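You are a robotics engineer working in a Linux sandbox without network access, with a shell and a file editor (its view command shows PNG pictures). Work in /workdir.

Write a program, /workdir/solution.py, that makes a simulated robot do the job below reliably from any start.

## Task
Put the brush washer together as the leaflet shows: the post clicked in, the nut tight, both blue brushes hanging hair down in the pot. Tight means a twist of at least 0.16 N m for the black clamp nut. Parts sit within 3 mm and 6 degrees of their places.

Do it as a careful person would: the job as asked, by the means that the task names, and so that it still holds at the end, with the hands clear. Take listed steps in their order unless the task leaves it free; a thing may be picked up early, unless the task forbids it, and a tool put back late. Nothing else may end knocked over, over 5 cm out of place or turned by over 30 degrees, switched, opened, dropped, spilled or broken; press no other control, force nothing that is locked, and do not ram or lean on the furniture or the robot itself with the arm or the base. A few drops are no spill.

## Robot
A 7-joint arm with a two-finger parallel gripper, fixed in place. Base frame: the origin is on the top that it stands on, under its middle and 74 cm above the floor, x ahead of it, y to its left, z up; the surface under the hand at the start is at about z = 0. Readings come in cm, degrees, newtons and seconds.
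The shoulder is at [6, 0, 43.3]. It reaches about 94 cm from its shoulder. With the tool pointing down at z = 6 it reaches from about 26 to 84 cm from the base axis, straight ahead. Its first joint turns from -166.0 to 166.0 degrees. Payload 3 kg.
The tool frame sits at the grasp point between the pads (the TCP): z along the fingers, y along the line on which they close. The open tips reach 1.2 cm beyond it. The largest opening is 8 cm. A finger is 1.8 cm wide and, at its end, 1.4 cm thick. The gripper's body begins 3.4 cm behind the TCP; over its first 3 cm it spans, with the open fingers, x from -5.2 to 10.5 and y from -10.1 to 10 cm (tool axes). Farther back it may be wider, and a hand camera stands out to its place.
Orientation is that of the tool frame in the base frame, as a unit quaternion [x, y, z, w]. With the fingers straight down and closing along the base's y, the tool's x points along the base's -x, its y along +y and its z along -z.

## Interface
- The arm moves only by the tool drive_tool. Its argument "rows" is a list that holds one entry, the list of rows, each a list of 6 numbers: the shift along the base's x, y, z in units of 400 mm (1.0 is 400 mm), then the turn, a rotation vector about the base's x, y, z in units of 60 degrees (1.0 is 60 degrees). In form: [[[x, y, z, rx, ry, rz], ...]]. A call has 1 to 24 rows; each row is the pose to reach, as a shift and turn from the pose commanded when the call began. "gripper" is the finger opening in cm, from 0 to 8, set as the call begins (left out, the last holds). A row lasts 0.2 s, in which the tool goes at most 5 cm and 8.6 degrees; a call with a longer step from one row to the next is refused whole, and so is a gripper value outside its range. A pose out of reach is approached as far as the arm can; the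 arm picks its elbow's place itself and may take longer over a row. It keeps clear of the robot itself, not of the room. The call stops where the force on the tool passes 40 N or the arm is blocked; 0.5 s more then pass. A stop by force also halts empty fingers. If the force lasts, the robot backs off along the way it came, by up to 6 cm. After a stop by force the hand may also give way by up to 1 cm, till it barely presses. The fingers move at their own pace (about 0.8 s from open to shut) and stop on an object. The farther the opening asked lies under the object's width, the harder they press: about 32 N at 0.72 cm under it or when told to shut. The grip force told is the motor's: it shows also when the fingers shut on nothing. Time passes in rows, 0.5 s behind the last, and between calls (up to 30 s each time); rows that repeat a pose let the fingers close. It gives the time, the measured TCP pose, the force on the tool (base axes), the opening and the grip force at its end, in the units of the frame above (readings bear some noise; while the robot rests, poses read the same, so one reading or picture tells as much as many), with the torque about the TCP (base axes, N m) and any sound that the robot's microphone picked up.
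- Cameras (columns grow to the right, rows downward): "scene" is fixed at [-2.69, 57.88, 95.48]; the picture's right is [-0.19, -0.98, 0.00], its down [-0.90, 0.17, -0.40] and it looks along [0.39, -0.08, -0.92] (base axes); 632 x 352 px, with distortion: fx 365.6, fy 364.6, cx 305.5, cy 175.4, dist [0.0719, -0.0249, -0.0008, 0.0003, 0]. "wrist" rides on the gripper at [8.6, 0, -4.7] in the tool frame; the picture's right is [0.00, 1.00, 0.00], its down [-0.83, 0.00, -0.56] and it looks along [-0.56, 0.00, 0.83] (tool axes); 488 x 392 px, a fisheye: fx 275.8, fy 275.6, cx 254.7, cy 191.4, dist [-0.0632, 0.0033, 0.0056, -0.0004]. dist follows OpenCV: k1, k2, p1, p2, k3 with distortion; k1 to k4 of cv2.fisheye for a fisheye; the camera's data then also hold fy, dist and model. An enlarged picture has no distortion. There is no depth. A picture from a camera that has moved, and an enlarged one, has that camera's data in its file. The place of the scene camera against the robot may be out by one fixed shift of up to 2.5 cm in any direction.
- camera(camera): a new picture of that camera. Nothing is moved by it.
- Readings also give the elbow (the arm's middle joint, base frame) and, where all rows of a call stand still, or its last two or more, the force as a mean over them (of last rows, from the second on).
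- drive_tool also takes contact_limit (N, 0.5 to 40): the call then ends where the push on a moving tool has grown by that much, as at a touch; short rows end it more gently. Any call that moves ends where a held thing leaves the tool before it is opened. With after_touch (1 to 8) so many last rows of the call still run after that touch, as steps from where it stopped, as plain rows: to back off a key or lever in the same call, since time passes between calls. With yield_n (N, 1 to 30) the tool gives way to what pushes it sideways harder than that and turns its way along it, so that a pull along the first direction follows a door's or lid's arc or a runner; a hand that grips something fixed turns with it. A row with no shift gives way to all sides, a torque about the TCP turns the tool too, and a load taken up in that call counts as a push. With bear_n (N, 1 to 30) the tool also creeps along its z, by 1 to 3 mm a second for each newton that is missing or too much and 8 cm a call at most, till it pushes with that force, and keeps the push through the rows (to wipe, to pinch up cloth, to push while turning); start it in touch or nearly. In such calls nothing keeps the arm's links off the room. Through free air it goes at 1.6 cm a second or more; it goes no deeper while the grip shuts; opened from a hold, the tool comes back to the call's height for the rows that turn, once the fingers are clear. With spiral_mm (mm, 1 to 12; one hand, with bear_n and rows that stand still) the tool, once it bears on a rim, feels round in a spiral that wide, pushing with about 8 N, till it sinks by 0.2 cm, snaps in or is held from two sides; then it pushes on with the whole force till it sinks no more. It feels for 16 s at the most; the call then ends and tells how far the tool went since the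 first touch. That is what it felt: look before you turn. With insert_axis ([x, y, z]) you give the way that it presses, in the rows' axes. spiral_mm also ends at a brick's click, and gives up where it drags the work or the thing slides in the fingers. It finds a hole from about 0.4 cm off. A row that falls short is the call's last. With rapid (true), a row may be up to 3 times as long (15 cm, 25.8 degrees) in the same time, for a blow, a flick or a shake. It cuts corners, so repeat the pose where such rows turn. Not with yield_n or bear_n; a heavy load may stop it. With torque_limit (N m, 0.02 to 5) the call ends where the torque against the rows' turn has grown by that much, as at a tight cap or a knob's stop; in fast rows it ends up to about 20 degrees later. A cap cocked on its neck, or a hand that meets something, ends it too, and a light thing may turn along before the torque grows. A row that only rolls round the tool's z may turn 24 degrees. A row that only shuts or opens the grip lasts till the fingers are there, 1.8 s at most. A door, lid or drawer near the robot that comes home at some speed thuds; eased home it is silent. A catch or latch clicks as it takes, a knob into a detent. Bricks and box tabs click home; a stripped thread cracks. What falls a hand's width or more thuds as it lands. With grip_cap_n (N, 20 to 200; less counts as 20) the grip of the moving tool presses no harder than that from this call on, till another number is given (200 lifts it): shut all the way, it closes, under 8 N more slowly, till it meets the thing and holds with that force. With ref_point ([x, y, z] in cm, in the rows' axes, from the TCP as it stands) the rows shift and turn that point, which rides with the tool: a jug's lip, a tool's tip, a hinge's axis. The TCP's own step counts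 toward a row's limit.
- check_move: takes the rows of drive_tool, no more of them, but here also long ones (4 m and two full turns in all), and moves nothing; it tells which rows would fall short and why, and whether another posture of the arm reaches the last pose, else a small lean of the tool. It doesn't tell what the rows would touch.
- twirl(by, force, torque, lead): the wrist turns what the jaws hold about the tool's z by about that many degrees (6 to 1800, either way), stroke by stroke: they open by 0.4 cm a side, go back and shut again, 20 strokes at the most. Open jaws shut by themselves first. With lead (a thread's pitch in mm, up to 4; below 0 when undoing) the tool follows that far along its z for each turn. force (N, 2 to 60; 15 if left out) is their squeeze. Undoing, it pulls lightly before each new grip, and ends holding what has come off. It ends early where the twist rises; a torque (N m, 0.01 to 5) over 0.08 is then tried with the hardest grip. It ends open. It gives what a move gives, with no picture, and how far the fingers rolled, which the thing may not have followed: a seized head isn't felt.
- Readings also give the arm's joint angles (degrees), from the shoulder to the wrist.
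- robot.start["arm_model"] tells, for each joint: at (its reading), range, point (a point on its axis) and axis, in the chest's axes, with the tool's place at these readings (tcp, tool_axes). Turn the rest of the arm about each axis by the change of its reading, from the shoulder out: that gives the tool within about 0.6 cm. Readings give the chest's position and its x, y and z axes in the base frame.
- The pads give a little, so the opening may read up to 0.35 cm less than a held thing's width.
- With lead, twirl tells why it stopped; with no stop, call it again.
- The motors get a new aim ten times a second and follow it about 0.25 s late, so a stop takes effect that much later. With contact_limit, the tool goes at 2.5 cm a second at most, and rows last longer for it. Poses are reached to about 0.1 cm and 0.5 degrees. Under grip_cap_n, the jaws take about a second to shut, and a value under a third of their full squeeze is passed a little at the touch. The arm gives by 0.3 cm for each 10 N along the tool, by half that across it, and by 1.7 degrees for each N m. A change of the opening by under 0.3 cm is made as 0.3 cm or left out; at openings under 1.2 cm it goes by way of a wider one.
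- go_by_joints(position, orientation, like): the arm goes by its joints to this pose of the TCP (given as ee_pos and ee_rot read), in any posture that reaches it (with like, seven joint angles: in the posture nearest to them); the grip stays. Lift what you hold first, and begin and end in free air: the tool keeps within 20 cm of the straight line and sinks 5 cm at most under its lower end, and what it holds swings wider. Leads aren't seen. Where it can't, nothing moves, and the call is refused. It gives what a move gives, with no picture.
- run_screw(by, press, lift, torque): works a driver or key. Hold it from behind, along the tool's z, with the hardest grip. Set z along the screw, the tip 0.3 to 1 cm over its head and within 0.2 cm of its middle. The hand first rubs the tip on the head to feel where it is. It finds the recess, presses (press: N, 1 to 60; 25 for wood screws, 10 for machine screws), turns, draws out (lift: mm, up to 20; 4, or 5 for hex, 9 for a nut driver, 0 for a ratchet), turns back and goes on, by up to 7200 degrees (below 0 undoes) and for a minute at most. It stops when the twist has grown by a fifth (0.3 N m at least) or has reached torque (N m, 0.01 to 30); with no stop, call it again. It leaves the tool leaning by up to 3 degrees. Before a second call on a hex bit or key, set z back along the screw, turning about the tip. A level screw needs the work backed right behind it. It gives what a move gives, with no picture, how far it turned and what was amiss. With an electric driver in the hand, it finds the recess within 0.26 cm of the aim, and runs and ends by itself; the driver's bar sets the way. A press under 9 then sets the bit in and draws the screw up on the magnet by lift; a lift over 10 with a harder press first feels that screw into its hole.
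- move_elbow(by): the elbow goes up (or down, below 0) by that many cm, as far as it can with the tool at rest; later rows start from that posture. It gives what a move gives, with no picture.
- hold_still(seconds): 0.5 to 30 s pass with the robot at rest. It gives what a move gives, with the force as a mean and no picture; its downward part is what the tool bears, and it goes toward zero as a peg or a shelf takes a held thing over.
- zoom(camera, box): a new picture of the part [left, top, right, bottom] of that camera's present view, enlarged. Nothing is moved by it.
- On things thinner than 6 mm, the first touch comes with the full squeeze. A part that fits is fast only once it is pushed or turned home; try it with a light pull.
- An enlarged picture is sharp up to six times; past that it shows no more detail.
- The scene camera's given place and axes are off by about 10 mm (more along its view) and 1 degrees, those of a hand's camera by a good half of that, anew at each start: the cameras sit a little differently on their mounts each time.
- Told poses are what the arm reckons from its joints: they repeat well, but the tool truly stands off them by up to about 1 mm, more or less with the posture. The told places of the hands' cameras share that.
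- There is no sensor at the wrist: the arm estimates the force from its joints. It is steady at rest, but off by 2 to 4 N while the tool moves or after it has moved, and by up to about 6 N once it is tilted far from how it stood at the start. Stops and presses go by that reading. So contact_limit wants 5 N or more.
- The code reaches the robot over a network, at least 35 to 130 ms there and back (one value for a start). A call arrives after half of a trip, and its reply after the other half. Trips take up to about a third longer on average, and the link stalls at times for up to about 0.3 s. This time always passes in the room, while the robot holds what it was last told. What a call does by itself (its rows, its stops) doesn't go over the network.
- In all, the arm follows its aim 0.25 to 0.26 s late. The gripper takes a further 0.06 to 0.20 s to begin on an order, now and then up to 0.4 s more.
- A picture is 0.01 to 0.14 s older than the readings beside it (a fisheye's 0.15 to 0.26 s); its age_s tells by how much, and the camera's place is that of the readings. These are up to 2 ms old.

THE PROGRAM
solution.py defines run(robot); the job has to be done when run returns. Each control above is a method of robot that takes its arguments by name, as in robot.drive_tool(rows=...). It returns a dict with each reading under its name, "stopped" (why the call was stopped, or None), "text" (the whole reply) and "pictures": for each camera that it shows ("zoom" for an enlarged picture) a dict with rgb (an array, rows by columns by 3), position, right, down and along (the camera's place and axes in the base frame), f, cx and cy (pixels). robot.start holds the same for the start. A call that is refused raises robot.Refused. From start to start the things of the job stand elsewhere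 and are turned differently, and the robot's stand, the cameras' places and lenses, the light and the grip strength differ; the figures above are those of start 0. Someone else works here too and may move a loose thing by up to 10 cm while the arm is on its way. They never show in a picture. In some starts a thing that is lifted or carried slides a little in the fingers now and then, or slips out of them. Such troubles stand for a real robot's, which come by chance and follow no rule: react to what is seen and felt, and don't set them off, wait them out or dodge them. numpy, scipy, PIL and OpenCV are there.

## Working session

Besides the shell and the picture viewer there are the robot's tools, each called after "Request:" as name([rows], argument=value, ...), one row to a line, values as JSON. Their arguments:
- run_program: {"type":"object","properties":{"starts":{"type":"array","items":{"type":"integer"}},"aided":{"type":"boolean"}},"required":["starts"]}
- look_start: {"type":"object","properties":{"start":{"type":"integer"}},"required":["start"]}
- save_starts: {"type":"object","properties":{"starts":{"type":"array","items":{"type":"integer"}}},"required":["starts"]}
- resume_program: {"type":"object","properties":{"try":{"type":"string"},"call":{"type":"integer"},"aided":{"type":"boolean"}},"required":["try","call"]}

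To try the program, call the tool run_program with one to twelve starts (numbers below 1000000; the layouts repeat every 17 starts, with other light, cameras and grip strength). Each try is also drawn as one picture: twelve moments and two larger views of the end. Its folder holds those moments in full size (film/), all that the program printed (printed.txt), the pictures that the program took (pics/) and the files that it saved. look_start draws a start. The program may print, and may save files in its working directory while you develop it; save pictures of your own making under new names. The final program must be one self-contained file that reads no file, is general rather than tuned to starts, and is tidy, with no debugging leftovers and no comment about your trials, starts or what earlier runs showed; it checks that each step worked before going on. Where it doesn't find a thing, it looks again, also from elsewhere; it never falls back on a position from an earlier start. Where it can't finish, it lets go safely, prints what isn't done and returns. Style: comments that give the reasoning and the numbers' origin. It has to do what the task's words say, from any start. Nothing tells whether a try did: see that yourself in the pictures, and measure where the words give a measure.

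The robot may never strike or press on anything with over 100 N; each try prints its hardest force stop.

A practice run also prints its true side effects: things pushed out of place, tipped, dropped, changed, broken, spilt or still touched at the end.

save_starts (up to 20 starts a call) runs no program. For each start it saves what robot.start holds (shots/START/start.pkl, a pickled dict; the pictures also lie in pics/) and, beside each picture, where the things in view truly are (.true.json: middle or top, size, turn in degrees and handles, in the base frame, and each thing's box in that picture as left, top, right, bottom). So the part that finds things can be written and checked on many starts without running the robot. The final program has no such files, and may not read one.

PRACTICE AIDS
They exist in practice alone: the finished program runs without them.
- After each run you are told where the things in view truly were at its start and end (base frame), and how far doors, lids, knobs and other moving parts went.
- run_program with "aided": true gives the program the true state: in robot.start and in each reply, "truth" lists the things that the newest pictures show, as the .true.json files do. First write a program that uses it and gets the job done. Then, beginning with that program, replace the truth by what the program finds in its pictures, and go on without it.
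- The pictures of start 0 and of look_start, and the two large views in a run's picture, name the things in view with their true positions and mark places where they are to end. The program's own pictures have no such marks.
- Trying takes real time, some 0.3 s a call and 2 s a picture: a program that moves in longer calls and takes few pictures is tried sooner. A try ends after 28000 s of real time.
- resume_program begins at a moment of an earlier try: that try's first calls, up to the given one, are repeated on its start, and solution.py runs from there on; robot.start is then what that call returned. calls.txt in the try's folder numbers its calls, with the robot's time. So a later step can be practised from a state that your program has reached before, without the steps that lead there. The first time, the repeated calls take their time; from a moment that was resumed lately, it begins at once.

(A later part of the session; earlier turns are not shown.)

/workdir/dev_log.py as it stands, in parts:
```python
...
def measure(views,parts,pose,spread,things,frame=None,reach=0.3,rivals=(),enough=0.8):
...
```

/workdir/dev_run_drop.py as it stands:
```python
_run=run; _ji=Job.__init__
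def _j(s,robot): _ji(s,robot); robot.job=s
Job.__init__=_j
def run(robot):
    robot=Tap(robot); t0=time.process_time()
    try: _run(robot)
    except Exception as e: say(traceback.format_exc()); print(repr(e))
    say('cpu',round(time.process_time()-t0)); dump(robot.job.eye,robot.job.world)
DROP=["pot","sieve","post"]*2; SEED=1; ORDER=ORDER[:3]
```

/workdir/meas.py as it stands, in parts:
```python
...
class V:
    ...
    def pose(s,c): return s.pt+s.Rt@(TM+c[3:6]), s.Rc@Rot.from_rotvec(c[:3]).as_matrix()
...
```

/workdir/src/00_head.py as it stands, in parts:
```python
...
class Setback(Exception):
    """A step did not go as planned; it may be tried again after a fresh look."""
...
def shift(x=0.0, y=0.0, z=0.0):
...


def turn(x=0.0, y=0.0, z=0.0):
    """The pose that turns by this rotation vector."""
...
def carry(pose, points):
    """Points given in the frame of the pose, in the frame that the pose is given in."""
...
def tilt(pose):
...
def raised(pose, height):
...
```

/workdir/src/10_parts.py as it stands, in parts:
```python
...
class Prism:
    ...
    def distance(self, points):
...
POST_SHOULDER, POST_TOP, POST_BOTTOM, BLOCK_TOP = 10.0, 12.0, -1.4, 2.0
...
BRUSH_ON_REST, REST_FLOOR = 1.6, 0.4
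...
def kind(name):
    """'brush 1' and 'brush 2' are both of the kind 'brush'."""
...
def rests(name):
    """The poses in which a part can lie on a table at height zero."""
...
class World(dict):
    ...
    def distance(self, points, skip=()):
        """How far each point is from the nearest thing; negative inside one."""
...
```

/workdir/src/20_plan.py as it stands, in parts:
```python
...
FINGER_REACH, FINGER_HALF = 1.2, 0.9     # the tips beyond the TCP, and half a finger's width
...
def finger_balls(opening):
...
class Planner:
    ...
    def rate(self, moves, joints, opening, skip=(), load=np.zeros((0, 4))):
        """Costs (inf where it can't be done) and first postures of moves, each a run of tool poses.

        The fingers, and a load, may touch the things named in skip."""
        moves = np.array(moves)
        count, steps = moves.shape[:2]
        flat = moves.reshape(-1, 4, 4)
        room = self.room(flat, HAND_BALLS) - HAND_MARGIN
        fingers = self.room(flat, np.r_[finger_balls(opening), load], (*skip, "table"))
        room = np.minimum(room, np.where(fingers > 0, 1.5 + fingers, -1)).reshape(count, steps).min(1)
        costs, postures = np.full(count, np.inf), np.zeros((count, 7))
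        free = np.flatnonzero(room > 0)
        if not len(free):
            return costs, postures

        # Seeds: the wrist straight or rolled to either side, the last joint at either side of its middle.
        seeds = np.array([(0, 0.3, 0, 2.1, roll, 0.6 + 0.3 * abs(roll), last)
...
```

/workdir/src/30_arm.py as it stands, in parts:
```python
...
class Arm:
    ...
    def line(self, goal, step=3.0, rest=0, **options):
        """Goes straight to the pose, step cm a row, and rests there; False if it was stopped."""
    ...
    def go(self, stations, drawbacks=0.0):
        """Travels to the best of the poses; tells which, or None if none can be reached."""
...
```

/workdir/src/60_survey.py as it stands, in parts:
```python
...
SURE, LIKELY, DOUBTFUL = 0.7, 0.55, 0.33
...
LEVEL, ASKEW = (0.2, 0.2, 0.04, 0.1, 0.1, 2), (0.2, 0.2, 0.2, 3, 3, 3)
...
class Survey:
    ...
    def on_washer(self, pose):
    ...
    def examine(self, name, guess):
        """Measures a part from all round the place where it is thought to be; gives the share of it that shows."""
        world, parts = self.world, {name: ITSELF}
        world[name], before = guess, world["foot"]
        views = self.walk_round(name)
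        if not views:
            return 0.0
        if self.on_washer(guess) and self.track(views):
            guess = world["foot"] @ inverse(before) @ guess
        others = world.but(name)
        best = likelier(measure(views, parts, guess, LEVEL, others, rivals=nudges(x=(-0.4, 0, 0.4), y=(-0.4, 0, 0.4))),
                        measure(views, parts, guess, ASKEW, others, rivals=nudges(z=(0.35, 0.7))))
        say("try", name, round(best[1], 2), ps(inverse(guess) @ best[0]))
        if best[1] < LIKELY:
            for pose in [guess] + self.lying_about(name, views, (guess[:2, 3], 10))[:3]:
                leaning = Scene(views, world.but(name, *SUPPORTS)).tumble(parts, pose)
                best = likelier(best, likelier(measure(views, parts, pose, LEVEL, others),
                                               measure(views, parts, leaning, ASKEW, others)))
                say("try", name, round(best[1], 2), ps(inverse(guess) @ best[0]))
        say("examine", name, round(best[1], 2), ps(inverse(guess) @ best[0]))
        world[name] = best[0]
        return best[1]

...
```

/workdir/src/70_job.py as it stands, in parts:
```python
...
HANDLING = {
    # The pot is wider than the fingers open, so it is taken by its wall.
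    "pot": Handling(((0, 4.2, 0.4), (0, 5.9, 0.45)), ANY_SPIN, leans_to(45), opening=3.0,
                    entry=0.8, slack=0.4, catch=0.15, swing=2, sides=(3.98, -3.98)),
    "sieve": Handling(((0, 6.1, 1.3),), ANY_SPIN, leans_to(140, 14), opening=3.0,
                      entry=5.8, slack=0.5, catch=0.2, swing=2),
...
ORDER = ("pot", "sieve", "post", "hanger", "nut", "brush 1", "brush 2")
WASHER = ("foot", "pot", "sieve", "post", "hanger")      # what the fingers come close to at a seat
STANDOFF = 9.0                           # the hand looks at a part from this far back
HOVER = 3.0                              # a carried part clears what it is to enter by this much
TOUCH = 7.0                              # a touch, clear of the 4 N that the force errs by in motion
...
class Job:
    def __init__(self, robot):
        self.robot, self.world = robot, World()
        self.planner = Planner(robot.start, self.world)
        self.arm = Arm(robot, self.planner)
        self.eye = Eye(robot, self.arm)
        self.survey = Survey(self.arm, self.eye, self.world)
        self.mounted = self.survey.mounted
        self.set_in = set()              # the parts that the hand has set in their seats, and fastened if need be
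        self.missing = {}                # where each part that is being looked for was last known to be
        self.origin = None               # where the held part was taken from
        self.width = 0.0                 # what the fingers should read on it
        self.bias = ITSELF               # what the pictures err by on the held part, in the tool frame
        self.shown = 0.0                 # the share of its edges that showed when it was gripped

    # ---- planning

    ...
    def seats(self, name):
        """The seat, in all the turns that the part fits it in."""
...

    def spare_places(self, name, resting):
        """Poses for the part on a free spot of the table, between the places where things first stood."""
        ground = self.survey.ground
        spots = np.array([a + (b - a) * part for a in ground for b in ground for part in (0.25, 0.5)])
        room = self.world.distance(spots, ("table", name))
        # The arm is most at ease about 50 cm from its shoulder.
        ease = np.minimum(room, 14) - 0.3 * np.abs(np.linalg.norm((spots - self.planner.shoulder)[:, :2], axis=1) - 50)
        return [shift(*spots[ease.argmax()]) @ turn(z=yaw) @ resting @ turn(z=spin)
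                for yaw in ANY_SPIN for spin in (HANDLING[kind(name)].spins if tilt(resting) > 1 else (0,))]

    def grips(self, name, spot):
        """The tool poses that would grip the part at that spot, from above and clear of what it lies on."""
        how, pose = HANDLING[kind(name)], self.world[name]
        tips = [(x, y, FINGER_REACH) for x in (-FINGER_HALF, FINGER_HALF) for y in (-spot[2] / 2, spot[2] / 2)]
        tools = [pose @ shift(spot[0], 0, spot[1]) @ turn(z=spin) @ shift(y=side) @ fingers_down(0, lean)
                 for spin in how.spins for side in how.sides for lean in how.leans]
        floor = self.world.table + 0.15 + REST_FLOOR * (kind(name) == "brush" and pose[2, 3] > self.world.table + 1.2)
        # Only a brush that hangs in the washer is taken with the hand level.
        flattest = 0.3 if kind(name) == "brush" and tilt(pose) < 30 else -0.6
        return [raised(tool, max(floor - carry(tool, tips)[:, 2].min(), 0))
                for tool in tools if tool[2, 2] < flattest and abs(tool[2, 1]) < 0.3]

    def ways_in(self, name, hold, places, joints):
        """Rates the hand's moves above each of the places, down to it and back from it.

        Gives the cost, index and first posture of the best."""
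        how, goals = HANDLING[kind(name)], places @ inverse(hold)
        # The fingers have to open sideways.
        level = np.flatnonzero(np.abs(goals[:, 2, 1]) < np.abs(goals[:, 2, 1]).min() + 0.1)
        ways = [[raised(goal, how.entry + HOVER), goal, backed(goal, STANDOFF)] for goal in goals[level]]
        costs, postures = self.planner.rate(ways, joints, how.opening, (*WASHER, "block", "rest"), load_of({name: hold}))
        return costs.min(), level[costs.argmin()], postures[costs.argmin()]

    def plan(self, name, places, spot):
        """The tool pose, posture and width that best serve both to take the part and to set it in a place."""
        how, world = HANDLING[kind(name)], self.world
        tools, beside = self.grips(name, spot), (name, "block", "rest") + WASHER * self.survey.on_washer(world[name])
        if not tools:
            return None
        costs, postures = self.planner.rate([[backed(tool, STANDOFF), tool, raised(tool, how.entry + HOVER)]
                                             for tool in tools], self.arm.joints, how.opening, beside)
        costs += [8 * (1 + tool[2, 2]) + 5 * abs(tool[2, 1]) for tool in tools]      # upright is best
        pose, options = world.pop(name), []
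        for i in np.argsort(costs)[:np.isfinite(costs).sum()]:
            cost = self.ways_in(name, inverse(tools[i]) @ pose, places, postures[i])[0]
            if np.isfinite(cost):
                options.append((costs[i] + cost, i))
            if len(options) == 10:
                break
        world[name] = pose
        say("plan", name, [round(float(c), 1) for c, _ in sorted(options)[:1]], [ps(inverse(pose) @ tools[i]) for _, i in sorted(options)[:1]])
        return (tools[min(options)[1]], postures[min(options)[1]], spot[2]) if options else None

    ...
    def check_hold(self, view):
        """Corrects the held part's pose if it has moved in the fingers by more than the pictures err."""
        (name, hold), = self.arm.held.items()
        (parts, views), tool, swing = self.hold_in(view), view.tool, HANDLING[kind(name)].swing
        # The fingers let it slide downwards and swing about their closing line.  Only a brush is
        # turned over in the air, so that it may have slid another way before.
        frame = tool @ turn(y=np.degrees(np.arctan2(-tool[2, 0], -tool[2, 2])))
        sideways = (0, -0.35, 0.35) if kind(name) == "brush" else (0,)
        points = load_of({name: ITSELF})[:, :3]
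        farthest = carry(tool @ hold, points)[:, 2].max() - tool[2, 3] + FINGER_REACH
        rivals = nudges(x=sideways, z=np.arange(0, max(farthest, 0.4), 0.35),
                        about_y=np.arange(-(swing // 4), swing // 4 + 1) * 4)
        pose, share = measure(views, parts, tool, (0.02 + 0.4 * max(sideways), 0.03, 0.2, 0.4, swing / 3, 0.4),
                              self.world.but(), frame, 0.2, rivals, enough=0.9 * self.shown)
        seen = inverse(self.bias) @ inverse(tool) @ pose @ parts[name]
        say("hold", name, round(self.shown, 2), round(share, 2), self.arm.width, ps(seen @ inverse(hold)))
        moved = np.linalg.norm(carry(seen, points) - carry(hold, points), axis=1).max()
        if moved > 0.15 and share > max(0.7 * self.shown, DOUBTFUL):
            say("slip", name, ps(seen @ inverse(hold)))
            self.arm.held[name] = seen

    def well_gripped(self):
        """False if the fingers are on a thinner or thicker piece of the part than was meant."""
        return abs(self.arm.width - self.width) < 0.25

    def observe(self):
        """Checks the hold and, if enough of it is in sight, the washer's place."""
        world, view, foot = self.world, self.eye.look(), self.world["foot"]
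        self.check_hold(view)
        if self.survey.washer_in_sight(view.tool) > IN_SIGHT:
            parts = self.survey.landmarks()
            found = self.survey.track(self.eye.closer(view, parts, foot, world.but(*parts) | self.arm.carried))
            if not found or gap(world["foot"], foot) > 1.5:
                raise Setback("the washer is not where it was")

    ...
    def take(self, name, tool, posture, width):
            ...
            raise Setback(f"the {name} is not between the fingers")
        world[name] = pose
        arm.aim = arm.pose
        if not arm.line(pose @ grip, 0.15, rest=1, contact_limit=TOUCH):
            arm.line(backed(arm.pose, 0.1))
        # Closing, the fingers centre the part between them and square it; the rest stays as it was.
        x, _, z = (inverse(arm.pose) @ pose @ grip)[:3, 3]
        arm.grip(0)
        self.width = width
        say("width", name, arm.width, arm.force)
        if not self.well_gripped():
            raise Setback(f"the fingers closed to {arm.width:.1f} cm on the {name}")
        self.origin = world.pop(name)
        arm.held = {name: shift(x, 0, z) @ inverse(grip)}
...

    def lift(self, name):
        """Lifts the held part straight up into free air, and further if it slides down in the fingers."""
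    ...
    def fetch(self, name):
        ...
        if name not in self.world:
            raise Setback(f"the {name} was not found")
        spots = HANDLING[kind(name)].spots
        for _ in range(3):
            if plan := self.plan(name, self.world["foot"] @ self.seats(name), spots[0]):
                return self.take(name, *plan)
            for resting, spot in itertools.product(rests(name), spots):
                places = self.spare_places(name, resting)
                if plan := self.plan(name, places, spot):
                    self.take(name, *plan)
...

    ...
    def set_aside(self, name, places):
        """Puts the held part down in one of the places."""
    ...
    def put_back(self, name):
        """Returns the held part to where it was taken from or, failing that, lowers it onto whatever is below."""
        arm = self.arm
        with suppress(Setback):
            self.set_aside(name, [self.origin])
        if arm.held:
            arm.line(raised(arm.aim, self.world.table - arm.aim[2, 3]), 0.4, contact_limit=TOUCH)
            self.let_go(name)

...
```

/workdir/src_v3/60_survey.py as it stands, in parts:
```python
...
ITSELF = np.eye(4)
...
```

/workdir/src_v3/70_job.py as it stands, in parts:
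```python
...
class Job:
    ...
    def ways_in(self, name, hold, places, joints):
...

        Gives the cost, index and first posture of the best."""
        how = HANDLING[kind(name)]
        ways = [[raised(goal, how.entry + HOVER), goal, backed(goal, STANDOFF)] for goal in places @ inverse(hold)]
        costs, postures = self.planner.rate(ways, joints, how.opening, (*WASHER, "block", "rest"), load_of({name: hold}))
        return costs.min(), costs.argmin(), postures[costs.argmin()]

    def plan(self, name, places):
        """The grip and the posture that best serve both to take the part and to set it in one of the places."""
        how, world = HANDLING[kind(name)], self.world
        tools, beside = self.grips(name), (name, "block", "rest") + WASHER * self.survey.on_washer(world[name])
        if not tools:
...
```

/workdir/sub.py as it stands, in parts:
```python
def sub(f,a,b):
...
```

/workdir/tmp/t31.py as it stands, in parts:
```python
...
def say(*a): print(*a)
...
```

```bash
cd /workdir && python - <<'E'
from sub import sub
# the table counts for fingers and load unless the caller says otherwise
sub('20_plan.py','np.r_[finger_balls(opening), load], (*skip, "table"))','np.r_[finger_balls(opening), load], skip)')
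sub('70_job.py','''        tools, beside = self.grips(name, spot), (name, "block", "rest") + WASHER * self.survey.on_washer(world[name])
''','''        tools, beside = self.grips(name, spot), (name, *GROUND) + WASHER * self.survey.on_washer(world[name])
''')
sub('70_job.py','how.opening, (*WASHER, "block", "rest"), load_of','how.opening, WASHER + GROUND, load_of')
sub('70_job.py','''WASHER = ("foot", "pot", "sieve", "post", "hanger")      # what the fingers come close to at a seat
''','''WASHER = ("foot", "pot", "sieve", "post", "hanger")      # what the fingers come close to at a seat
GROUND = ("table", "block", "rest")                      # and where a part lies ready
''')
sub('70_job.py','''        floor = self.world.table + 0.15 + REST_FLOOR * (kind(name) == "brush" and pose[2, 3] > self.world.table + 1.2)
        # Only a brush that hangs in the washer is taken with the hand level.
        flattest = 0.3 if kind(name) == "brush" and tilt(pose) < 30 else -0.6
        return [raised(tool, max(floor - carry(tool, tips)[:, 2].min(), 0))
                for tool in tools if tool[2, 2] < flattest and abs(tool[2, 1]) < 0.3]
''','''        # Only a brush that hangs in the washer is taken with the hand level.
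        flattest = 0.3 if kind(name) == "brush" and tilt(pose) < 30 else -0.6
        tools = [tool for tool in tools if tool[2, 2] < flattest and abs(tool[2, 1]) < 0.3]
        # The fingertips stay 0.15 above the table, the floor of the brushes' rest, the foot and the block.
        floor = world.table + REST_FLOOR * (kind(name) == "brush" and pose[2, 3] > world.table + 1.2)
        rises = [0.15 - min(ends[:, 2].min() - floor, world.distance(ends, world.keys() - {"foot", "block"}).min())
                 for tool in tools for ends in [carry(tool, tips)]]
        return [raised(tool, max(rise, 0)) for tool, rise in zip(tools, rises) if rise < FINGER_REACH]
''')
sub('70_job.py','''        how, pose = HANDLING[kind(name)], self.world[name]
        tips =''','''        how, world, pose = HANDLING[kind(name)], self.world, self.world[name]
        tips =''')
sub('70_job.py','''        self.shown = 0.0                 # the share of its edges that showed when it was gripped
''','''        self.shown = 0.0                 # the share of its edges that showed when it was gripped
        self.hold_seen = True            # whether the last picture showed how it lies in the fingers
''')
sub('70_job.py','''        if moved > 0.15 and share > max(0.7 * self.shown, DOUBTFUL):
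''','''        # In its true pose it shows 0.8 or more of what it did at first, in a wrong one about half.
        self.hold_seen = share > 0.65 * self.shown
        if moved > 0.15 and self.hold_seen and share > DOUBTFUL:
''')
sub('70_job.py','''        """False if the fingers are on a thinner or thicker piece of the part than was meant."""
        return abs(self.arm.width - self.width) < 0.25
''','''        """False if the fingers are on a thinner or thicker piece than was meant, or the part has swung far."""
        return abs(self.arm.width - self.width) < 0.25 and self.hold_seen
''')
sub('70_job.py','''        self.width = width
''','''        self.width, self.hold_seen = width, True
''')
sub('70_job.py','''        self.check_hold(view)
        if self.survey.washer''','''        self.check_hold(view)
        if not self.hold_seen:
            raise Setback("the part has turned in the fingers")
        if self.survey.washer''')
sub('70_job.py','''    def spare_places(self, name, resting):
        """Poses for the part on a free spot of the table, between the places where things first stood."""
''','''    def free_spot(self, name):
        """A spot of the table with room for the part, between the places where things first stood."""
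''')
sub('70_job.py','''        return [shift(*spots[ease.argmax()]) @ turn(z=yaw) @ resting @ turn(z=spin)
                for yaw in ANY_SPIN for spin in (HANDLING[kind(name)].spins if tilt(resting) > 1 else (0,))]
''','''        return shift(*spots[ease.argmax()])
''')
sub('70_job.py','''        spots = HANDLING[kind(name)].spots
        for _ in range(3):
            if plan := self.plan(name, self.world["foot"] @ self.seats(name), spots[0]):
                return self.take(name, *plan)
            for resting, spot in itertools.product(rests(name), spots):
                places = self.spare_places(name, resting)
''','''        how = HANDLING[kind(name)]
        for _ in range(3):
            if plan := self.plan(name, self.world["foot"] @ self.seats(name), how.spots[0]):
                return self.take(name, *plan)
            free = self.free_spot(name)
            for resting, spot in itertools.product(rests(name), how.spots):
                places = [free @ turn(z=yaw) @ resting @ turn(z=spin)
                          for yaw in ANY_SPIN for spin in (how.spins if tilt(resting) > 1 else (0,))]
''')
sub('70_job.py','''        """Returns the held part to where it was taken from or, failing that, lowers it onto whatever is below."""
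        arm = self.arm
        with suppress(Setback):
            self.set_aside(name, [self.origin])
        if arm.held:
            arm.line(raised(arm.aim, self.world.table - arm.aim[2, 3]), 0.4, contact_limit=TOUCH)
''','''        """Returns the held part to where it was taken from or, failing that, lowers it onto a free spot."""
        arm = self.arm
        if self.hold_seen:
            with suppress(Setback):
                self.set_aside(name, [self.origin])
        if arm.held:
            with suppress(Setback):
                self.lift(name)
                # High enough for the longest part, however it hangs.
                above, slant = raised(self.free_spot(name), 18), shift(*-arm.pose[:3, 3]) @ arm.pose
                arm.go([above @ turn(z=yaw) @ slant for yaw in ANY_SPIN])
        if arm.held:
            arm.line(raised(arm.aim, self.world.table - arm.aim[2, 3]), 0.4, contact_limit=TOUCH)
''')
sub('60_survey.py','''        say("examine", name''','''        if name == "post" and tilt(best[0]) > 45:
            # Lying, it fits nearly as well end for end, or slid along itself.
            ends = ITSELF, shift(z=POST_SHOULDER) @ turn(y=180)
            best = max((measure(views, parts, best[0] @ end @ shift(z=slide), LEVEL, others)
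                        for end in ends for slide in np.arange(-2, 2.1, 0.5)), key=lambda each: each[1])
        say("examine", name''')
E
python tmp/t31.py 023_start2 476 post 0 | cut -c1-200 | tail -15;  python tmp/t31.py 023_start2 476 post 2 | cut -c1-200 | tail -15
```

```text
 [ 0.    0.    0.    1.  ]]
[-0.28  0.65 -0.71] [ 0.28 -0.65 -0.71] hand [ 3.9 -3.7 -0.9] fing [ 1.8 -0.5  0.8] [inf] inf
[-0.2   0.46 -0.87] [ 0.34 -0.8  -0.5 ] hand [ 5.5 -2.4  0.7] fing [ 2.7 -0.2  1.3] [inf] inf
[-0.1   0.24 -0.97] [ 0.38 -0.89 -0.26] hand [ 6.4 -1.2  2. ] fing [3.9 0.2 1.7] [inf] inf
[ 0.  0. -1.] [ 0.4  -0.92  0.  ] hand [ 7.2 -0.5  2.6] fing [4.4 0.2 1.6] [inf] inf
[ 0.1  -0.24 -0.97] [ 0.38 -0.89  0.26] hand [ 8.  -0.6  3.1] fing [ 4.7 -0.2  1.5] [inf] 4.8
[ 0.2  -0.46 -0.87] [ 0.34 -0.8   0.5 ] hand [ 8.2 -0.6  3. ] fing [ 5.2 -0.6  1.5] [inf] 1.8
[ 0.28 -0.65 -0.71] [ 0.28 -0.65  0.71] hand [2.  0.  3.1] fing [ 6.1 -0.2  1.4] [inf] 1.5
[ 0.28 -0.65 -0.71] [-0.28  0.65 -0.71] hand [ 2.  -1.8  2.6] fing [ 6.1 -0.2  1.4] [inf] 1.0
[ 0.2  -0.46 -0.87] [-0.34  0.8  -0.5 ] hand [ 5.1 -0.6  3. ] fing [ 5.2 -0.6  1.5] [inf] 1.5
[ 0.1  -0.24 -0.97] [-0.38  0.89 -0.26] hand [ 8.  -0.6  3.1] fing [ 4.7 -0.2  1.5] [inf] 2.1
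[ 0.  0. -1.] [-0.4   0.92 -0.  ] hand [ 7.2 -0.5  2.6] fing [4.4 0.2 1.6] [inf] 4.2
[-0.1   0.24 -0.97] [-0.38  0.89  0.26] hand [ 6.4 -1.2  2. ] fing [3.9 0.2 1.7] [inf] inf
[-0.2   0.46 -0.87] [-0.34  0.8   0.5 ] hand [ 5.5 -2.4  0.7] fing [ 2.7 -0.2  1.3] [inf] inf
[-0.28  0.65 -0.71] [-0.28  0.65  0.71] hand [ 3.9 -3.7 -0.3] fing [ 1.8 -0.5  0.8] [inf] inf
 [ 0.    0.    0.    1.  ]]
[-0.28  0.65 -0.71] [ 0.28 -0.65 -0.71] hand [ 4.7 -1.3  3.1] fing [7.3 0.3 2.3] [inf] inf
[-0.2   0.46 -0.87] [ 0.34 -0.8  -0.5 ] hand [4.5 0.7 4.5] fing [6.7 0.3 2.3] [5.7] inf
[-0.1   0.24 -0.97] [ 0.38 -0.89 -0.26] hand [7.3 0.1 4.3] fing [5.8 0.2 2.3] [inf] inf
[ 0.  0. -1.] [ 0.4  -0.92  0.  ] hand [ 7.4 -0.5  3.2] fing [4.8 0.2 2.4] [inf] inf
[ 0.1  -0.24 -0.97] [ 0.38 -0.89  0.26] hand [ 6.3 -0.9  2.3] fing [4.1 0.2 2.5] [inf] inf
[ 0.2  -0.46 -0.87] [ 0.34 -0.8   0.5 ] hand [ 5.3 -1.8  1.3] fing [3.1 0.3 2.3] [inf] inf
[ 0.28 -0.65 -0.71] [ 0.28 -0.65  0.71] hand [ 3.8 -2.9  0.1] fing [2.  0.3 2. ] [inf] inf
[ 0.28 -0.65 -0.71] [-0.28  0.65 -0.71] hand [ 3.8 -2.9  0. ] fing [2.  0.3 2. ] [inf] 5.1
[ 0.2  -0.46 -0.87] [-0.34  0.8  -0.5 ] hand [ 5.3 -1.8  1.3] fing [3.1 0.3 2.3] [inf] inf
[ 0.1  -0.24 -0.97] [-0.38  0.89 -0.26] hand [ 6.3 -0.9  2.3] fing [4.1 0.2 2.5] [inf] inf
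[ 0.  0. -1.] [-0.4   0.92 -0.  ] hand [ 7.4 -0.5  3.2] fing [4.8 0.2 2.4] [inf] inf
[-0.1   0.24 -0.97] [-0.38  0.89  0.26] hand [9.  0.1 4.3] fing [5.8 0.2 2.3] [inf] inf
[-0.2   0.46 -0.87] [-0.34  0.8   0.5 ] hand [8.1 0.7 4.5] fing [6.7 0.3 2.3] [5.1] inf
[-0.28  0.65 -0.71] [-0.28  0.65  0.71] hand [4.7 1.6 4.5] fing [7.3 0.3 2.3] [3.2] inf
```

```bash
cd /workdir && python - <<'E'
from sub import sub
sub('70_job.py','''        tools, beside = self.grips(name, spot), (name, *GROUND) + WASHER * self.survey.on_washer(world[name])
''','''        tools = self.grips(name, spot)
''')
sub('70_job.py','self.arm.joints, how.opening, beside)','self.arm.joints, how.opening, (name, *GROUND))')
E
sed -i 's/^DROP=.*/DROP=["pot","sieve","post","post"]; SEED=2; ORDER=ORDER[:3]/' dev_run_drop.py; sh mk.sh dev_run_drop.py
```

```text
(no output)
```

Request:
run_program(starts=[8,9,10,11,13,14,15,16], aided=true)

```text
start 8: the program ran to its end; ended at 1637 s after 848 calls; force stops 0; side effects: bw post was dropped, not set down; bw sieve was dropped, not set down; picture: runs/024_start8/film.png
truly, at the start (base frame, cm): brush washer foot middle [29.3, 51.1, 0.9], turned -166.0 degrees; steel rinsing pot middle [6.4, 46.6, 3.0], turned -93.0 degrees; rinsing sieve middle [55.6, 35.0, 3.5], turned 65.0 degrees; red brush hanger middle [35.3, 73.3, 0.5], turned -106.0 degrees; blue wash brush middle [29.4, 30.0, 1.6], turned 21.0 degrees; blue wash brush middle [33.9, 31.7, 1.6], turned 21.0 degrees; square washer post middle [17.5, 66.8, 7.3], turned -83.0 degrees; black clamp nut middle [13.7, 56.4, 0.7], turned -100.0 degrees; double brush rest middle [31.9, 30.3, 0.8], turned -69.0 degrees
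truly, at the end (base frame, cm): brush washer foot middle [29.3, 51.1, 0.9], turned -166.0 degrees; steel rinsing pot middle [26.8, 50.5, 4.0], turned -90.0 degrees; rinsing sieve middle [26.8, 50.5, 4.9], turned 142.0 degrees; red brush hanger middle [36.4, 74.1, 0.5], turned -108.0 degrees; blue wash brush middle [29.4, 30.0, 1.6], turned 21.0 degrees; blue wash brush middle [33.9, 31.7, 1.6], turned 21.0 degrees; square washer post middle [5.8, 46.7, 6.7], turned -105.0 degrees; black clamp nut middle [13.7, 56.4, 0.7], turned -100.0 degrees
Setback: the pot slipped out of the fingers.
Setback: the sieve slipped out of the fingers.
Setback: the post slipped out of the fingers.
Setback: the hand met something on its way to the post.
Setback: the post slipped out of the fingers.
Setback: the part has turned in the fingers.
Setback: the post can't be gripped where it is.
Setback: the post is not where it was.
Setback: the post was not found.
Setback: the post is not where it was.
Setback: the post was not found.
Setback: the post was not found.
Not done: post not mounted.

start 9: the program ran to its end; ended at 549 s after 357 calls; force stops 0; side effects: none; picture: runs/024_start9/film.png
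truly, at the start (base frame, cm): brush washer foot middle [49.2, 23.9, 0.9], turned -7.0 degrees; steel rinsing pot middle [64.1, 4.7, 3.0], turned -165.0 degrees; rinsing sieve middle [81.9, 7.0, 3.5], turned -5.0 degrees; red brush hanger middle [18.8, 24.4, 0.5], turned -32.0 degrees; blue wash brush middle [66.5, 36.1, 1.6], turned 69.0 degrees; blue wash brush middle [68.2, 40.5, 1.6], turned 69.0 degrees; square washer post middle [32.9, 19.4, 7.3], turned -21.0 degrees; black clamp nut middle [34.5, 11.1, 0.7], turned -174.0 degrees; leaflet middle [22.4, 46.8, 13.3], turned -1.0 degrees; small peg block middle [32.9, 19.4, 1.0], turned -21.0 degrees; double brush rest middle [67.9, 38.1, 0.8], turned -21.0 degrees
truly, at the end (base frame, cm): brush washer foot middle [49.2, 23.9, 0.9], turned -7.0 degrees; steel rinsing pot middle [51.8, 23.7, 4.0], turned -141.0 degrees; rinsing sieve middle [51.7, 23.6, 4.9], turned 18.0 degrees; red brush hanger middle [18.8, 24.4, 0.5], turned -32.0 degrees; blue wash brush middle [66.5, 36.1, 1.6], turned 69.0 degrees; blue wash brush middle [68.2, 40.5, 1.6], turned 69.0 degrees; square washer post middle [43.8, 24.6, 7.1], turned -7.0 degrees; black clamp nut middle [34.5, 11.1, 0.7], turned -174.0 degrees
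Setback: the sieve slipped out of the fingers.
Setback: the post slipped out of the fingers.
Setback: the post slipped out of the fingers.
The brush washer is put together.

start 10: the program ran to its end; ended at 1514 s after 752 calls; force stops 0; side effects: none; picture: runs/024_start10/film.png
truly, at the start (base frame, cm): brush washer foot middle [20.4, 47.3, 0.9], turned 162.0 degrees; steel rinsing pot middle [7.1, 31.8, 3.0], turned -73.0 degrees; rinsing sieve middle [41.7, 32.3, 3.5], turned -136.0 degrees; red brush hanger middle [5.2, 76.0, 0.5], turned -63.0 degrees; blue wash brush middle [24.4, 27.8, 1.6], turned -24.0 degrees; blue wash brush middle [28.8, 25.9, 1.6], turned -24.0 degrees; square washer post middle [3.0, 62.4, 7.3], turned -117.0 degrees; black clamp nut middle [16.2, 61.1, 0.7], turned -178.0 degrees; double brush rest middle [26.3, 26.3, 0.8], turned -114.0 degrees
truly, at the end (base frame, cm): brush washer foot middle [20.4, 47.3, 0.9], turned 162.0 degrees; steel rinsing pot middle [18.0, 48.1, 4.0], turned -106.0 degrees; rinsing sieve middle [18.0, 48.1, 4.9], turned -95.0 degrees; red brush hanger middle [5.2, 76.0, 0.5], turned -63.0 degrees; blue wash brush middle [24.4, 27.8, 1.6], turned -24.0 degrees; blue wash brush middle [28.8, 25.9, 1.6], turned -24.0 degrees; square washer post middle [24.4, 47.6, 2.6], turned -149.0 degrees; black clamp nut middle [16.2, 61.1, 0.7], turned -178.0 degrees
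Setback: the pot slipped out of the fingers.
Setback: the sieve is not between the fingers.
Setback: the post slipped out of the fingers.
Setback: the post was not found.
Setback: the post can't be gripped where it is.
Setback: the post can't be gripped where it is.
Setback: the post can't be gripped where it is.
Setback: the post can't be gripped where it is.
Setback: the post can't be gripped where it is.
Setback: the post is not between the fingers.
Setback: the post is not where it was.
Setback: the post has moved.
Not done: post not mounted.

start 11: the program ran to its end; ended at 705 s after 400 calls; force stops 0; side effects: none; picture: runs/024_start11/film.png
truly, at the start (base frame, cm): brush washer foot middle [52.1, 17.9, 0.9], turned 82.0 degrees; steel rinsing pot middle [29.7, 9.4, 3.0], turned 115.0 degrees; rinsing sieve middle [45.3, 2.1, 3.5], turned -107.0 degrees; red brush hanger middle [77.0, 28.0, 0.5], turned -151.0 degrees; blue wash brush middle [48.9, -9.2, 1.6], turned -21.0 degrees; blue wash brush middle [53.4, -10.9, 1.6], turned -21.0 degrees; square washer post middle [59.0, 34.1, 7.3], turned -162.0 degrees; black clamp nut middle [72.8, 39.0, 0.7], turned 46.0 degrees; double brush rest middle [50.9, -10.6, 0.8], turned -111.0 degrees
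truly, at the end (base frame, cm): brush washer foot middle [52.1, 17.9, 0.9], turned 82.0 degrees; steel rinsing pot middle [52.6, 20.3, 4.0], turned -20.0 degrees; rinsing sieve middle [52.5, 20.4, 4.9], turned 13.0 degrees; red brush hanger middle [77.0, 28.0, 0.5], turned -151.0 degrees; blue wash brush middle [48.9, -9.2, 1.6], turned -21.0 degrees; blue wash brush middle [53.4, -10.9, 1.6], turned -21.0 degrees; square washer post middle [51.3, 12.4, 7.1], turned 172.0 degrees; black clamp nut middle [72.8, 39.0, 0.7], turned 46.0 degrees
Setback: the pot slipped out of the fingers.
Setback: the sieve slipped out of the fingers.
The brush washer is put together.

start 13: the program ran to its end; ended at 676 s after 407 calls; force stops 0; side effects: none; picture: runs/024_start13/film.png
truly, at the start (base frame, cm): brush washer foot middle [13.8, 49.8, 0.9], turned 94.0 degrees; steel rinsing pot middle [15.9, 31.7, 3.0], turned -89.0 degrees; rinsing sieve middle [-0.5, 39.9, 3.5], turned 155.0 degrees; red brush hanger middle [1.5, 74.7, 0.5], turned -85.0 degrees; blue wash brush middle [34.6, 36.2, 1.6], turned 36.0 degrees; blue wash brush middle [38.5, 39.1, 1.6], turned 36.0 degrees; square washer post middle [6.4, 64.3, 7.3], turned -84.0 degrees; black clamp nut middle [25.4, 67.2, 0.7], turned -55.0 degrees; small peg block middle [6.4, 64.3, 1.0], turned -84.0 degrees
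truly, at the end (base frame, cm): brush washer foot middle [13.8, 49.8, 0.9], turned 94.0 degrees; steel rinsing pot middle [13.5, 52.3, 4.0], turned -85.0 degrees; rinsing sieve middle [13.6, 52.3, 4.9], turned -178.0 degrees; red brush hanger middle [1.7, 75.1, 0.5], turned -84.0 degrees; blue wash brush middle [34.6, 36.2, 1.6], turned 36.0 degrees; blue wash brush middle [38.5, 39.1, 1.6], turned 36.0 degrees; square washer post middle [14.1, 44.3, 7.1], turned -86.0 degrees; black clamp nut middle [25.4, 67.2, 0.7], turned -55.0 degrees
Setback: the pot slipped out of the fingers.
Setback: the sieve was not found.
Setback: the post slipped out of the fingers.
Setback: the post slipped out of the fingers.
The brush washer is put together.

start 14: the program ran to its end; ended at 456 s after 302 calls; force stops 0; side effects: none; picture: runs/024_start14/film.png
truly, at the start (base frame, cm): brush washer foot middle [46.8, -25.2, 0.9], turned -159.0 degrees; steel rinsing pot middle [28.2, -10.7, 3.0], turned -41.0 degrees; rinsing sieve middle [24.8, -24.6, 3.5], turned 159.0 degrees; red brush hanger middle [74.6, -21.8, 0.5], turned -155.0 degrees; blue wash brush middle [20.4, -34.6, 1.6], turned -75.0 degrees; blue wash brush middle [21.7, -39.2, 1.6], turned -75.0 degrees; square washer post middle [50.0, -9.2, 7.3], turned 161.0 degrees; black clamp nut middle [61.1, -35.7, 0.7], turned -71.0 degrees; small peg block middle [50.0, -9.2, 1.0], turned 161.0 degrees
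truly, at the end (base frame, cm): brush washer foot middle [46.8, -25.2, 0.9], turned -159.0 degrees; steel rinsing pot middle [44.6, -26.1, 4.0], turned -32.0 degrees; rinsing sieve middle [44.6, -26.1, 4.9], turned 151.0 degrees; red brush hanger middle [74.6, -21.8, 0.5], turned -155.0 degrees; blue wash brush middle [20.4, -34.6, 1.6], turned -75.0 degrees; blue wash brush middle [21.7, -39.2, 1.6], turned -75.0 degrees; square washer post middle [52.0, -23.3, 7.1], turned 111.0 degrees; black clamp nut middle [61.1, -35.7, 0.7], turned -71.0 degrees
Setback: the pot slipped out of the fingers.
Setback: the sieve slipped out of the fingers.
The brush washer is put together.

start 15: the program ran to its end; ended at 577 s after 364 calls; force stops 0; side effects: none; picture: runs/024_start15/film.png
truly, at the start (base frame, cm): brush washer foot middle [48.8, 16.3, 0.9], turned 100.0 degrees; steel rinsing pot middle [51.5, -2.2, 3.0], turned 23.0 degrees; rinsing sieve middle [78.3, 6.2, 3.5], turned -18.0 degrees; red brush hanger middle [19.8, 8.4, 0.5], turned -1.0 degrees; blue wash brush middle [73.9, 22.9, 1.6], turned 90.0 degrees; blue wash brush middle [73.9, 27.7, 1.6], turned 90.0 degrees; square washer post middle [35.9, 12.6, 7.3], turned 17.0 degrees; black clamp nut middle [61.3, 26.3, 0.7], turned -79.0 degrees; small peg block middle [35.9, 12.6, 1.0], turned 17.0 degrees
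truly, at the end (base frame, cm): brush washer foot middle [48.8, 16.3, 0.9], turned 100.0 degrees; steel rinsing pot middle [48.4, 18.8, 4.0], turned 38.0 degrees; rinsing sieve middle [48.3, 18.8, 4.9], turned -30.0 degrees; red brush hanger middle [19.8, 8.4, 0.5], turned -1.0 degrees; blue wash brush middle [73.9, 22.9, 1.6], turned 90.0 degrees; blue wash brush middle [73.9, 27.7, 1.6], turned 90.0 degrees; square washer post middle [49.8, 10.9, 7.1], turned 10.0 degrees; black clamp nut middle [61.3, 26.3, 0.7], turned -79.0 degrees
Setback: the pot slipped out of the fingers.
Setback: the sieve slipped out of the fingers.
Setback: the sieve slipped out of the fingers.
The brush washer is put together.

start 16: the program ran to its end; ended at 736 s after 388 calls; force stops 0; side effects: none; picture: runs/024_start16/film.png
truly, at the start (base frame, cm): brush washer foot middle [55.5, 22.2, 0.9], turned 97.0 degrees; steel rinsing pot middle [54.1, 41.5, 3.0], turned 26.0 degrees; rinsing sieve middle [87.6, 23.1, 3.5], turned 155.0 degrees; red brush hanger middle [30.4, 37.8, 0.5], turned -37.0 degrees; blue wash brush middle [70.9, 35.1, 1.6], turned 90.0 degrees; blue wash brush middle [70.9, 39.9, 1.6], turned 90.0 degrees; square washer post middle [39.3, 19.9, 7.3], turned -35.0 degrees; black clamp nut middle [30.1, 13.9, 0.7], turned -50.0 degrees
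truly, at the end (base frame, cm): brush washer foot middle [55.5, 22.2, 0.9], turned 97.0 degrees; steel rinsing pot middle [55.2, 24.7, 4.0], turned -5.0 degrees; rinsing sieve middle [91.3, 21.2, 3.5], turned 160.0 degrees; red brush hanger middle [30.4, 37.8, 0.5], turned -37.0 degrees; blue wash brush middle [71.0, 34.9, 1.6], turned 94.0 degrees; blue wash brush middle [77.5, 38.6, 1.3], turned 2.0 degrees; square washer post middle [39.3, 19.9, 7.3], turned -35.0 degrees; black clamp nut middle [30.1, 13.9, 0.7], turned -50.0 degrees
Setback: the pot slipped out of the fingers.
Setback: the sieve slipped out of the fingers.
Setback: the sieve can't be gripped where it is.
Setback: the sieve can't be gripped where it is.
Setback: the sieve can't be gripped where it is.
Setback: the sieve can't be gripped where it is.
Setback: the sieve can't be gripped where it is.
Setback: the sieve can't be gripped where it is.
Setback: the sieve can't be gripped where it is.
Setback: the sieve can't be gripped where it is.
Setback: the sieve can't be gripped where it is.
Not done: sieve, post not mounted.
```

```bash
cd /workdir; python ev.py 024_start8 240-560 '==' setback DROP examine sight near width hold slip plan lower vantage bias | cut -c1-150; cat moved.py | head -20; python moved.py 024_start16 2>&1 | cut -c1-160 | head -30
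```

```text
# 024_start8 table -0.02
241 v83 lower True 0.0 [0.06 -0.07 -0.03 0.03 -0.05 -0.06] [-1.2 -0.8  1.1]  F(0.01 0.00 0.54)
256 v89 examine sieve 0.68 [0.03 0.0 0.01 0.08 -0.06 -0.0] 
256 v89 == post 0 
256 v89 plan post [4.9] [[0.0 -0.0 9.25 0.04 -0.0 0.0]] 
262 v91 sight post 0.77 [-0.16 0.06 0.03 0.01 -0.01 -0.83] 
267 v93 near post 0.79 0.82 [0.01 0.01 0.05 0.01 0.03 -0.11] 
269 v93 width post 1.59 [-0.08  0.5   0.54]  H(-0.08 -0.03 -0.05) t0
272 v95 bias 0.55 [-0.01 -0.01 -0.04 0.23 -0.62 -0.07]  H(-0.08 -0.03 -0.05) t0
276 v97 hold post 0.55 0.53 1.59 [0.0 0.01 -0.01 0.14 -0.19 -0.03]  H(-0.06 -0.02 -0.03) t0
276 v97 DROP post  H(-0.06 -0.02 -0.03) t0
279 v97 setback the post slipped out of the fingers 
279 v97 == post 1 
313 v108 examine post 0.43 [-17.34 28.63 -3.94 60.27 31.74 67.02] 
327 v114 examine post 0.4 [1.24 -0.05 -1.39 -0.07 4.41 0.03] 
341 v120 examine post 0.42 [1.72 -1.81 1.63 -0.1 4.78 0.03] 
355 v126 examine post 0.5 [3.8 -6.96 8.84 -0.02 5.45 0.01] 
355 v126 plan post [] [] 
355 v126 plan post [] [] 
355 v126 plan post [1.1] [[0.0 0.49 5.0 69.28 -69.28 69.28]] 
360 v128 sight post 0.42 [-0.09 0.0 1.09 -0.0 -4.26 -0.0] 
362 v128 setback the hand met something on its way to the post 
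362 v128 == post 2 
397 v139 examine post 0.44 [-15.38 30.16 -5.1 60.88 19.83 56.35] 
411 v145 examine post 0.61 [1.51 0.04 2.16 -7.07 -2.07 6.36] 
411 v145 plan post [] [] 
411 v145 plan post [] [] 
411 v145 plan post [2.9] [[0.01 0.08 5.01 69.28 -69.28 69.28]] 
416 v147 sight post 0.69 [0.01 -0.0 -0.02 0.01 0.09 0.01] 
421 v149 near post 0.61 0.53 [0.01 0.02 -0.01 -0.03 0.05 -0.0] 
424 v149 width post 1.56 [-0.75  0.09  1.43]  H(-0.02 -0.05 -0.10) t84
427 v151 bias 0.66 [0.01 -0.03 -0.06 -0.09 -0.29 0.07]  H(-0.02 -0.05 -0.10) t84
431 v153 hold post 0.66 0.58 1.56 [-0.01 0.0 0.02 -0.0 -0.13 0.02]  H(0.02 -0.00 -0.06) t84
432 v153 DROP post  H(-0.00 0.03 -0.03) t74
435 v153 setback the post slipped out of the fingers 
435 v153 == post 3 
469 v164 examine post 0.57 [6.03 -5.43 -1.17 51.2 91.85 91.97] 
469 v164 plan post [6.2] [[0.0 0.51 9.25 69.28 -69.28 69.28]] 
476 v166 sight post 0.57 [0.02 -0.0 -0.08 -0.02 0.42 -0.0] 
481 v168 near post 0.54 0.51 [0.01 0.09 0.05 -0.02 -0.07 -0.0] 
483 v168 width post 1.59 [1.01 0.49 0.22]  H(0.10 -0.02 0.07) t88
486 v170 bias 0.43 [0.04 -0.0 -0.03 -0.03 -0.04 0.07]  H(0.10 -0.02 0.08) t88
490 v172 hold post 0.43 0.35 1.59 [0.0 0.01 0.05 -0.02 -0.34 0.07]  H(0.07 0.00 0.08) t87
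490 v172 vantage -4.7 [  6. -11.   0.] 48.0  H(0.07 0.00 0.08) t87
497 v174 hold post 0.43 0.26 1.59 [0.04 0.0 -0.0 0.01 -0.05 0.01]  H(0.06 -0.00 0.14) t3
497 v174 setback the part has turned in the fingers  H(0.06 -0.00 0.14) t3
497 v174 == post 4  H(0.06 -0.00 0.14) t3
531 v183 examine post 0.35 [-8.52 24.14 0.36 51.91 -46.34 -30.31] 
545 v189 examine post 0.39 [-18.2 -5.24 4.58 0.01 91.07 -0.01] 
558 v195 examine post 0.5 [-34.81 1.99 -6.07 -10.58 -101.09 38.8] 
558 v195 setback the post can't be gripped where it is 
558 v195 == post 5 
# moved.py RUN: true moves of things that are not in the hand, and true slides of things that are
import sys; sys.path.insert(0,'.')
from ev import *
for r in sorted(glob.glob('/workdir/runs/'+sys.argv[1])):
    d=pickle.load(open(r+'/log.pkl','rb')); print('#',r.split('/')[-1]); last={}; lasth={}; S={n:(w,h) for n,w,h in d['state']}
    for e,n,v,P,t,_ in walk(d):
        if e[0]!='call' or not t: continue
        w,h=S.get(n,({},{})); held=[true_of(t,k,carry(P@x,MID[kind(k)])) for k,x in h.items()]
        for x in things(t):
            c=np.array(x['centre']); key=x['name']
            if 'brush' in key and 'wash b' in key:
                o=[k for k in last if k[0]==key and np.linalg.norm(last[k][0]-c)<.3]
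                if not o and x not in held and n>12 and c[2]<5: print(' ',n,e[2],'brush now',c,x['yaw'],x['tilt'])
                if not o: last[(key,n)]=(c,)
                continue
            if x not in held and key in last and np.linalg.norm(c-last[key][0])>.35 and e[2]!='twirl': print(' ',n,e[2],key,last[key],'->',c,x['yaw'],x['tilt'],'tcp',P[:3,3])
            last[key]=(c,x['yaw'],n)
        for (k,hold),x in zip(h.items(),held):
            if not x: continue
            rel=carry(inverse(P),x['centre'])
# 024_start16
  60 drive_tool brush now [77.5 38.6  1.3] 2.0 98
  60 drive_tool slide pot (-3.76 -0.51 9.56) tilt 0 down (0.13 -0.01 0.99) 0.0   z 13
  164 drive_tool slide sieve (6.03 -0.87 12.05) tilt 0 down (0.51 0.14 0.85) 0.0   z 19
```

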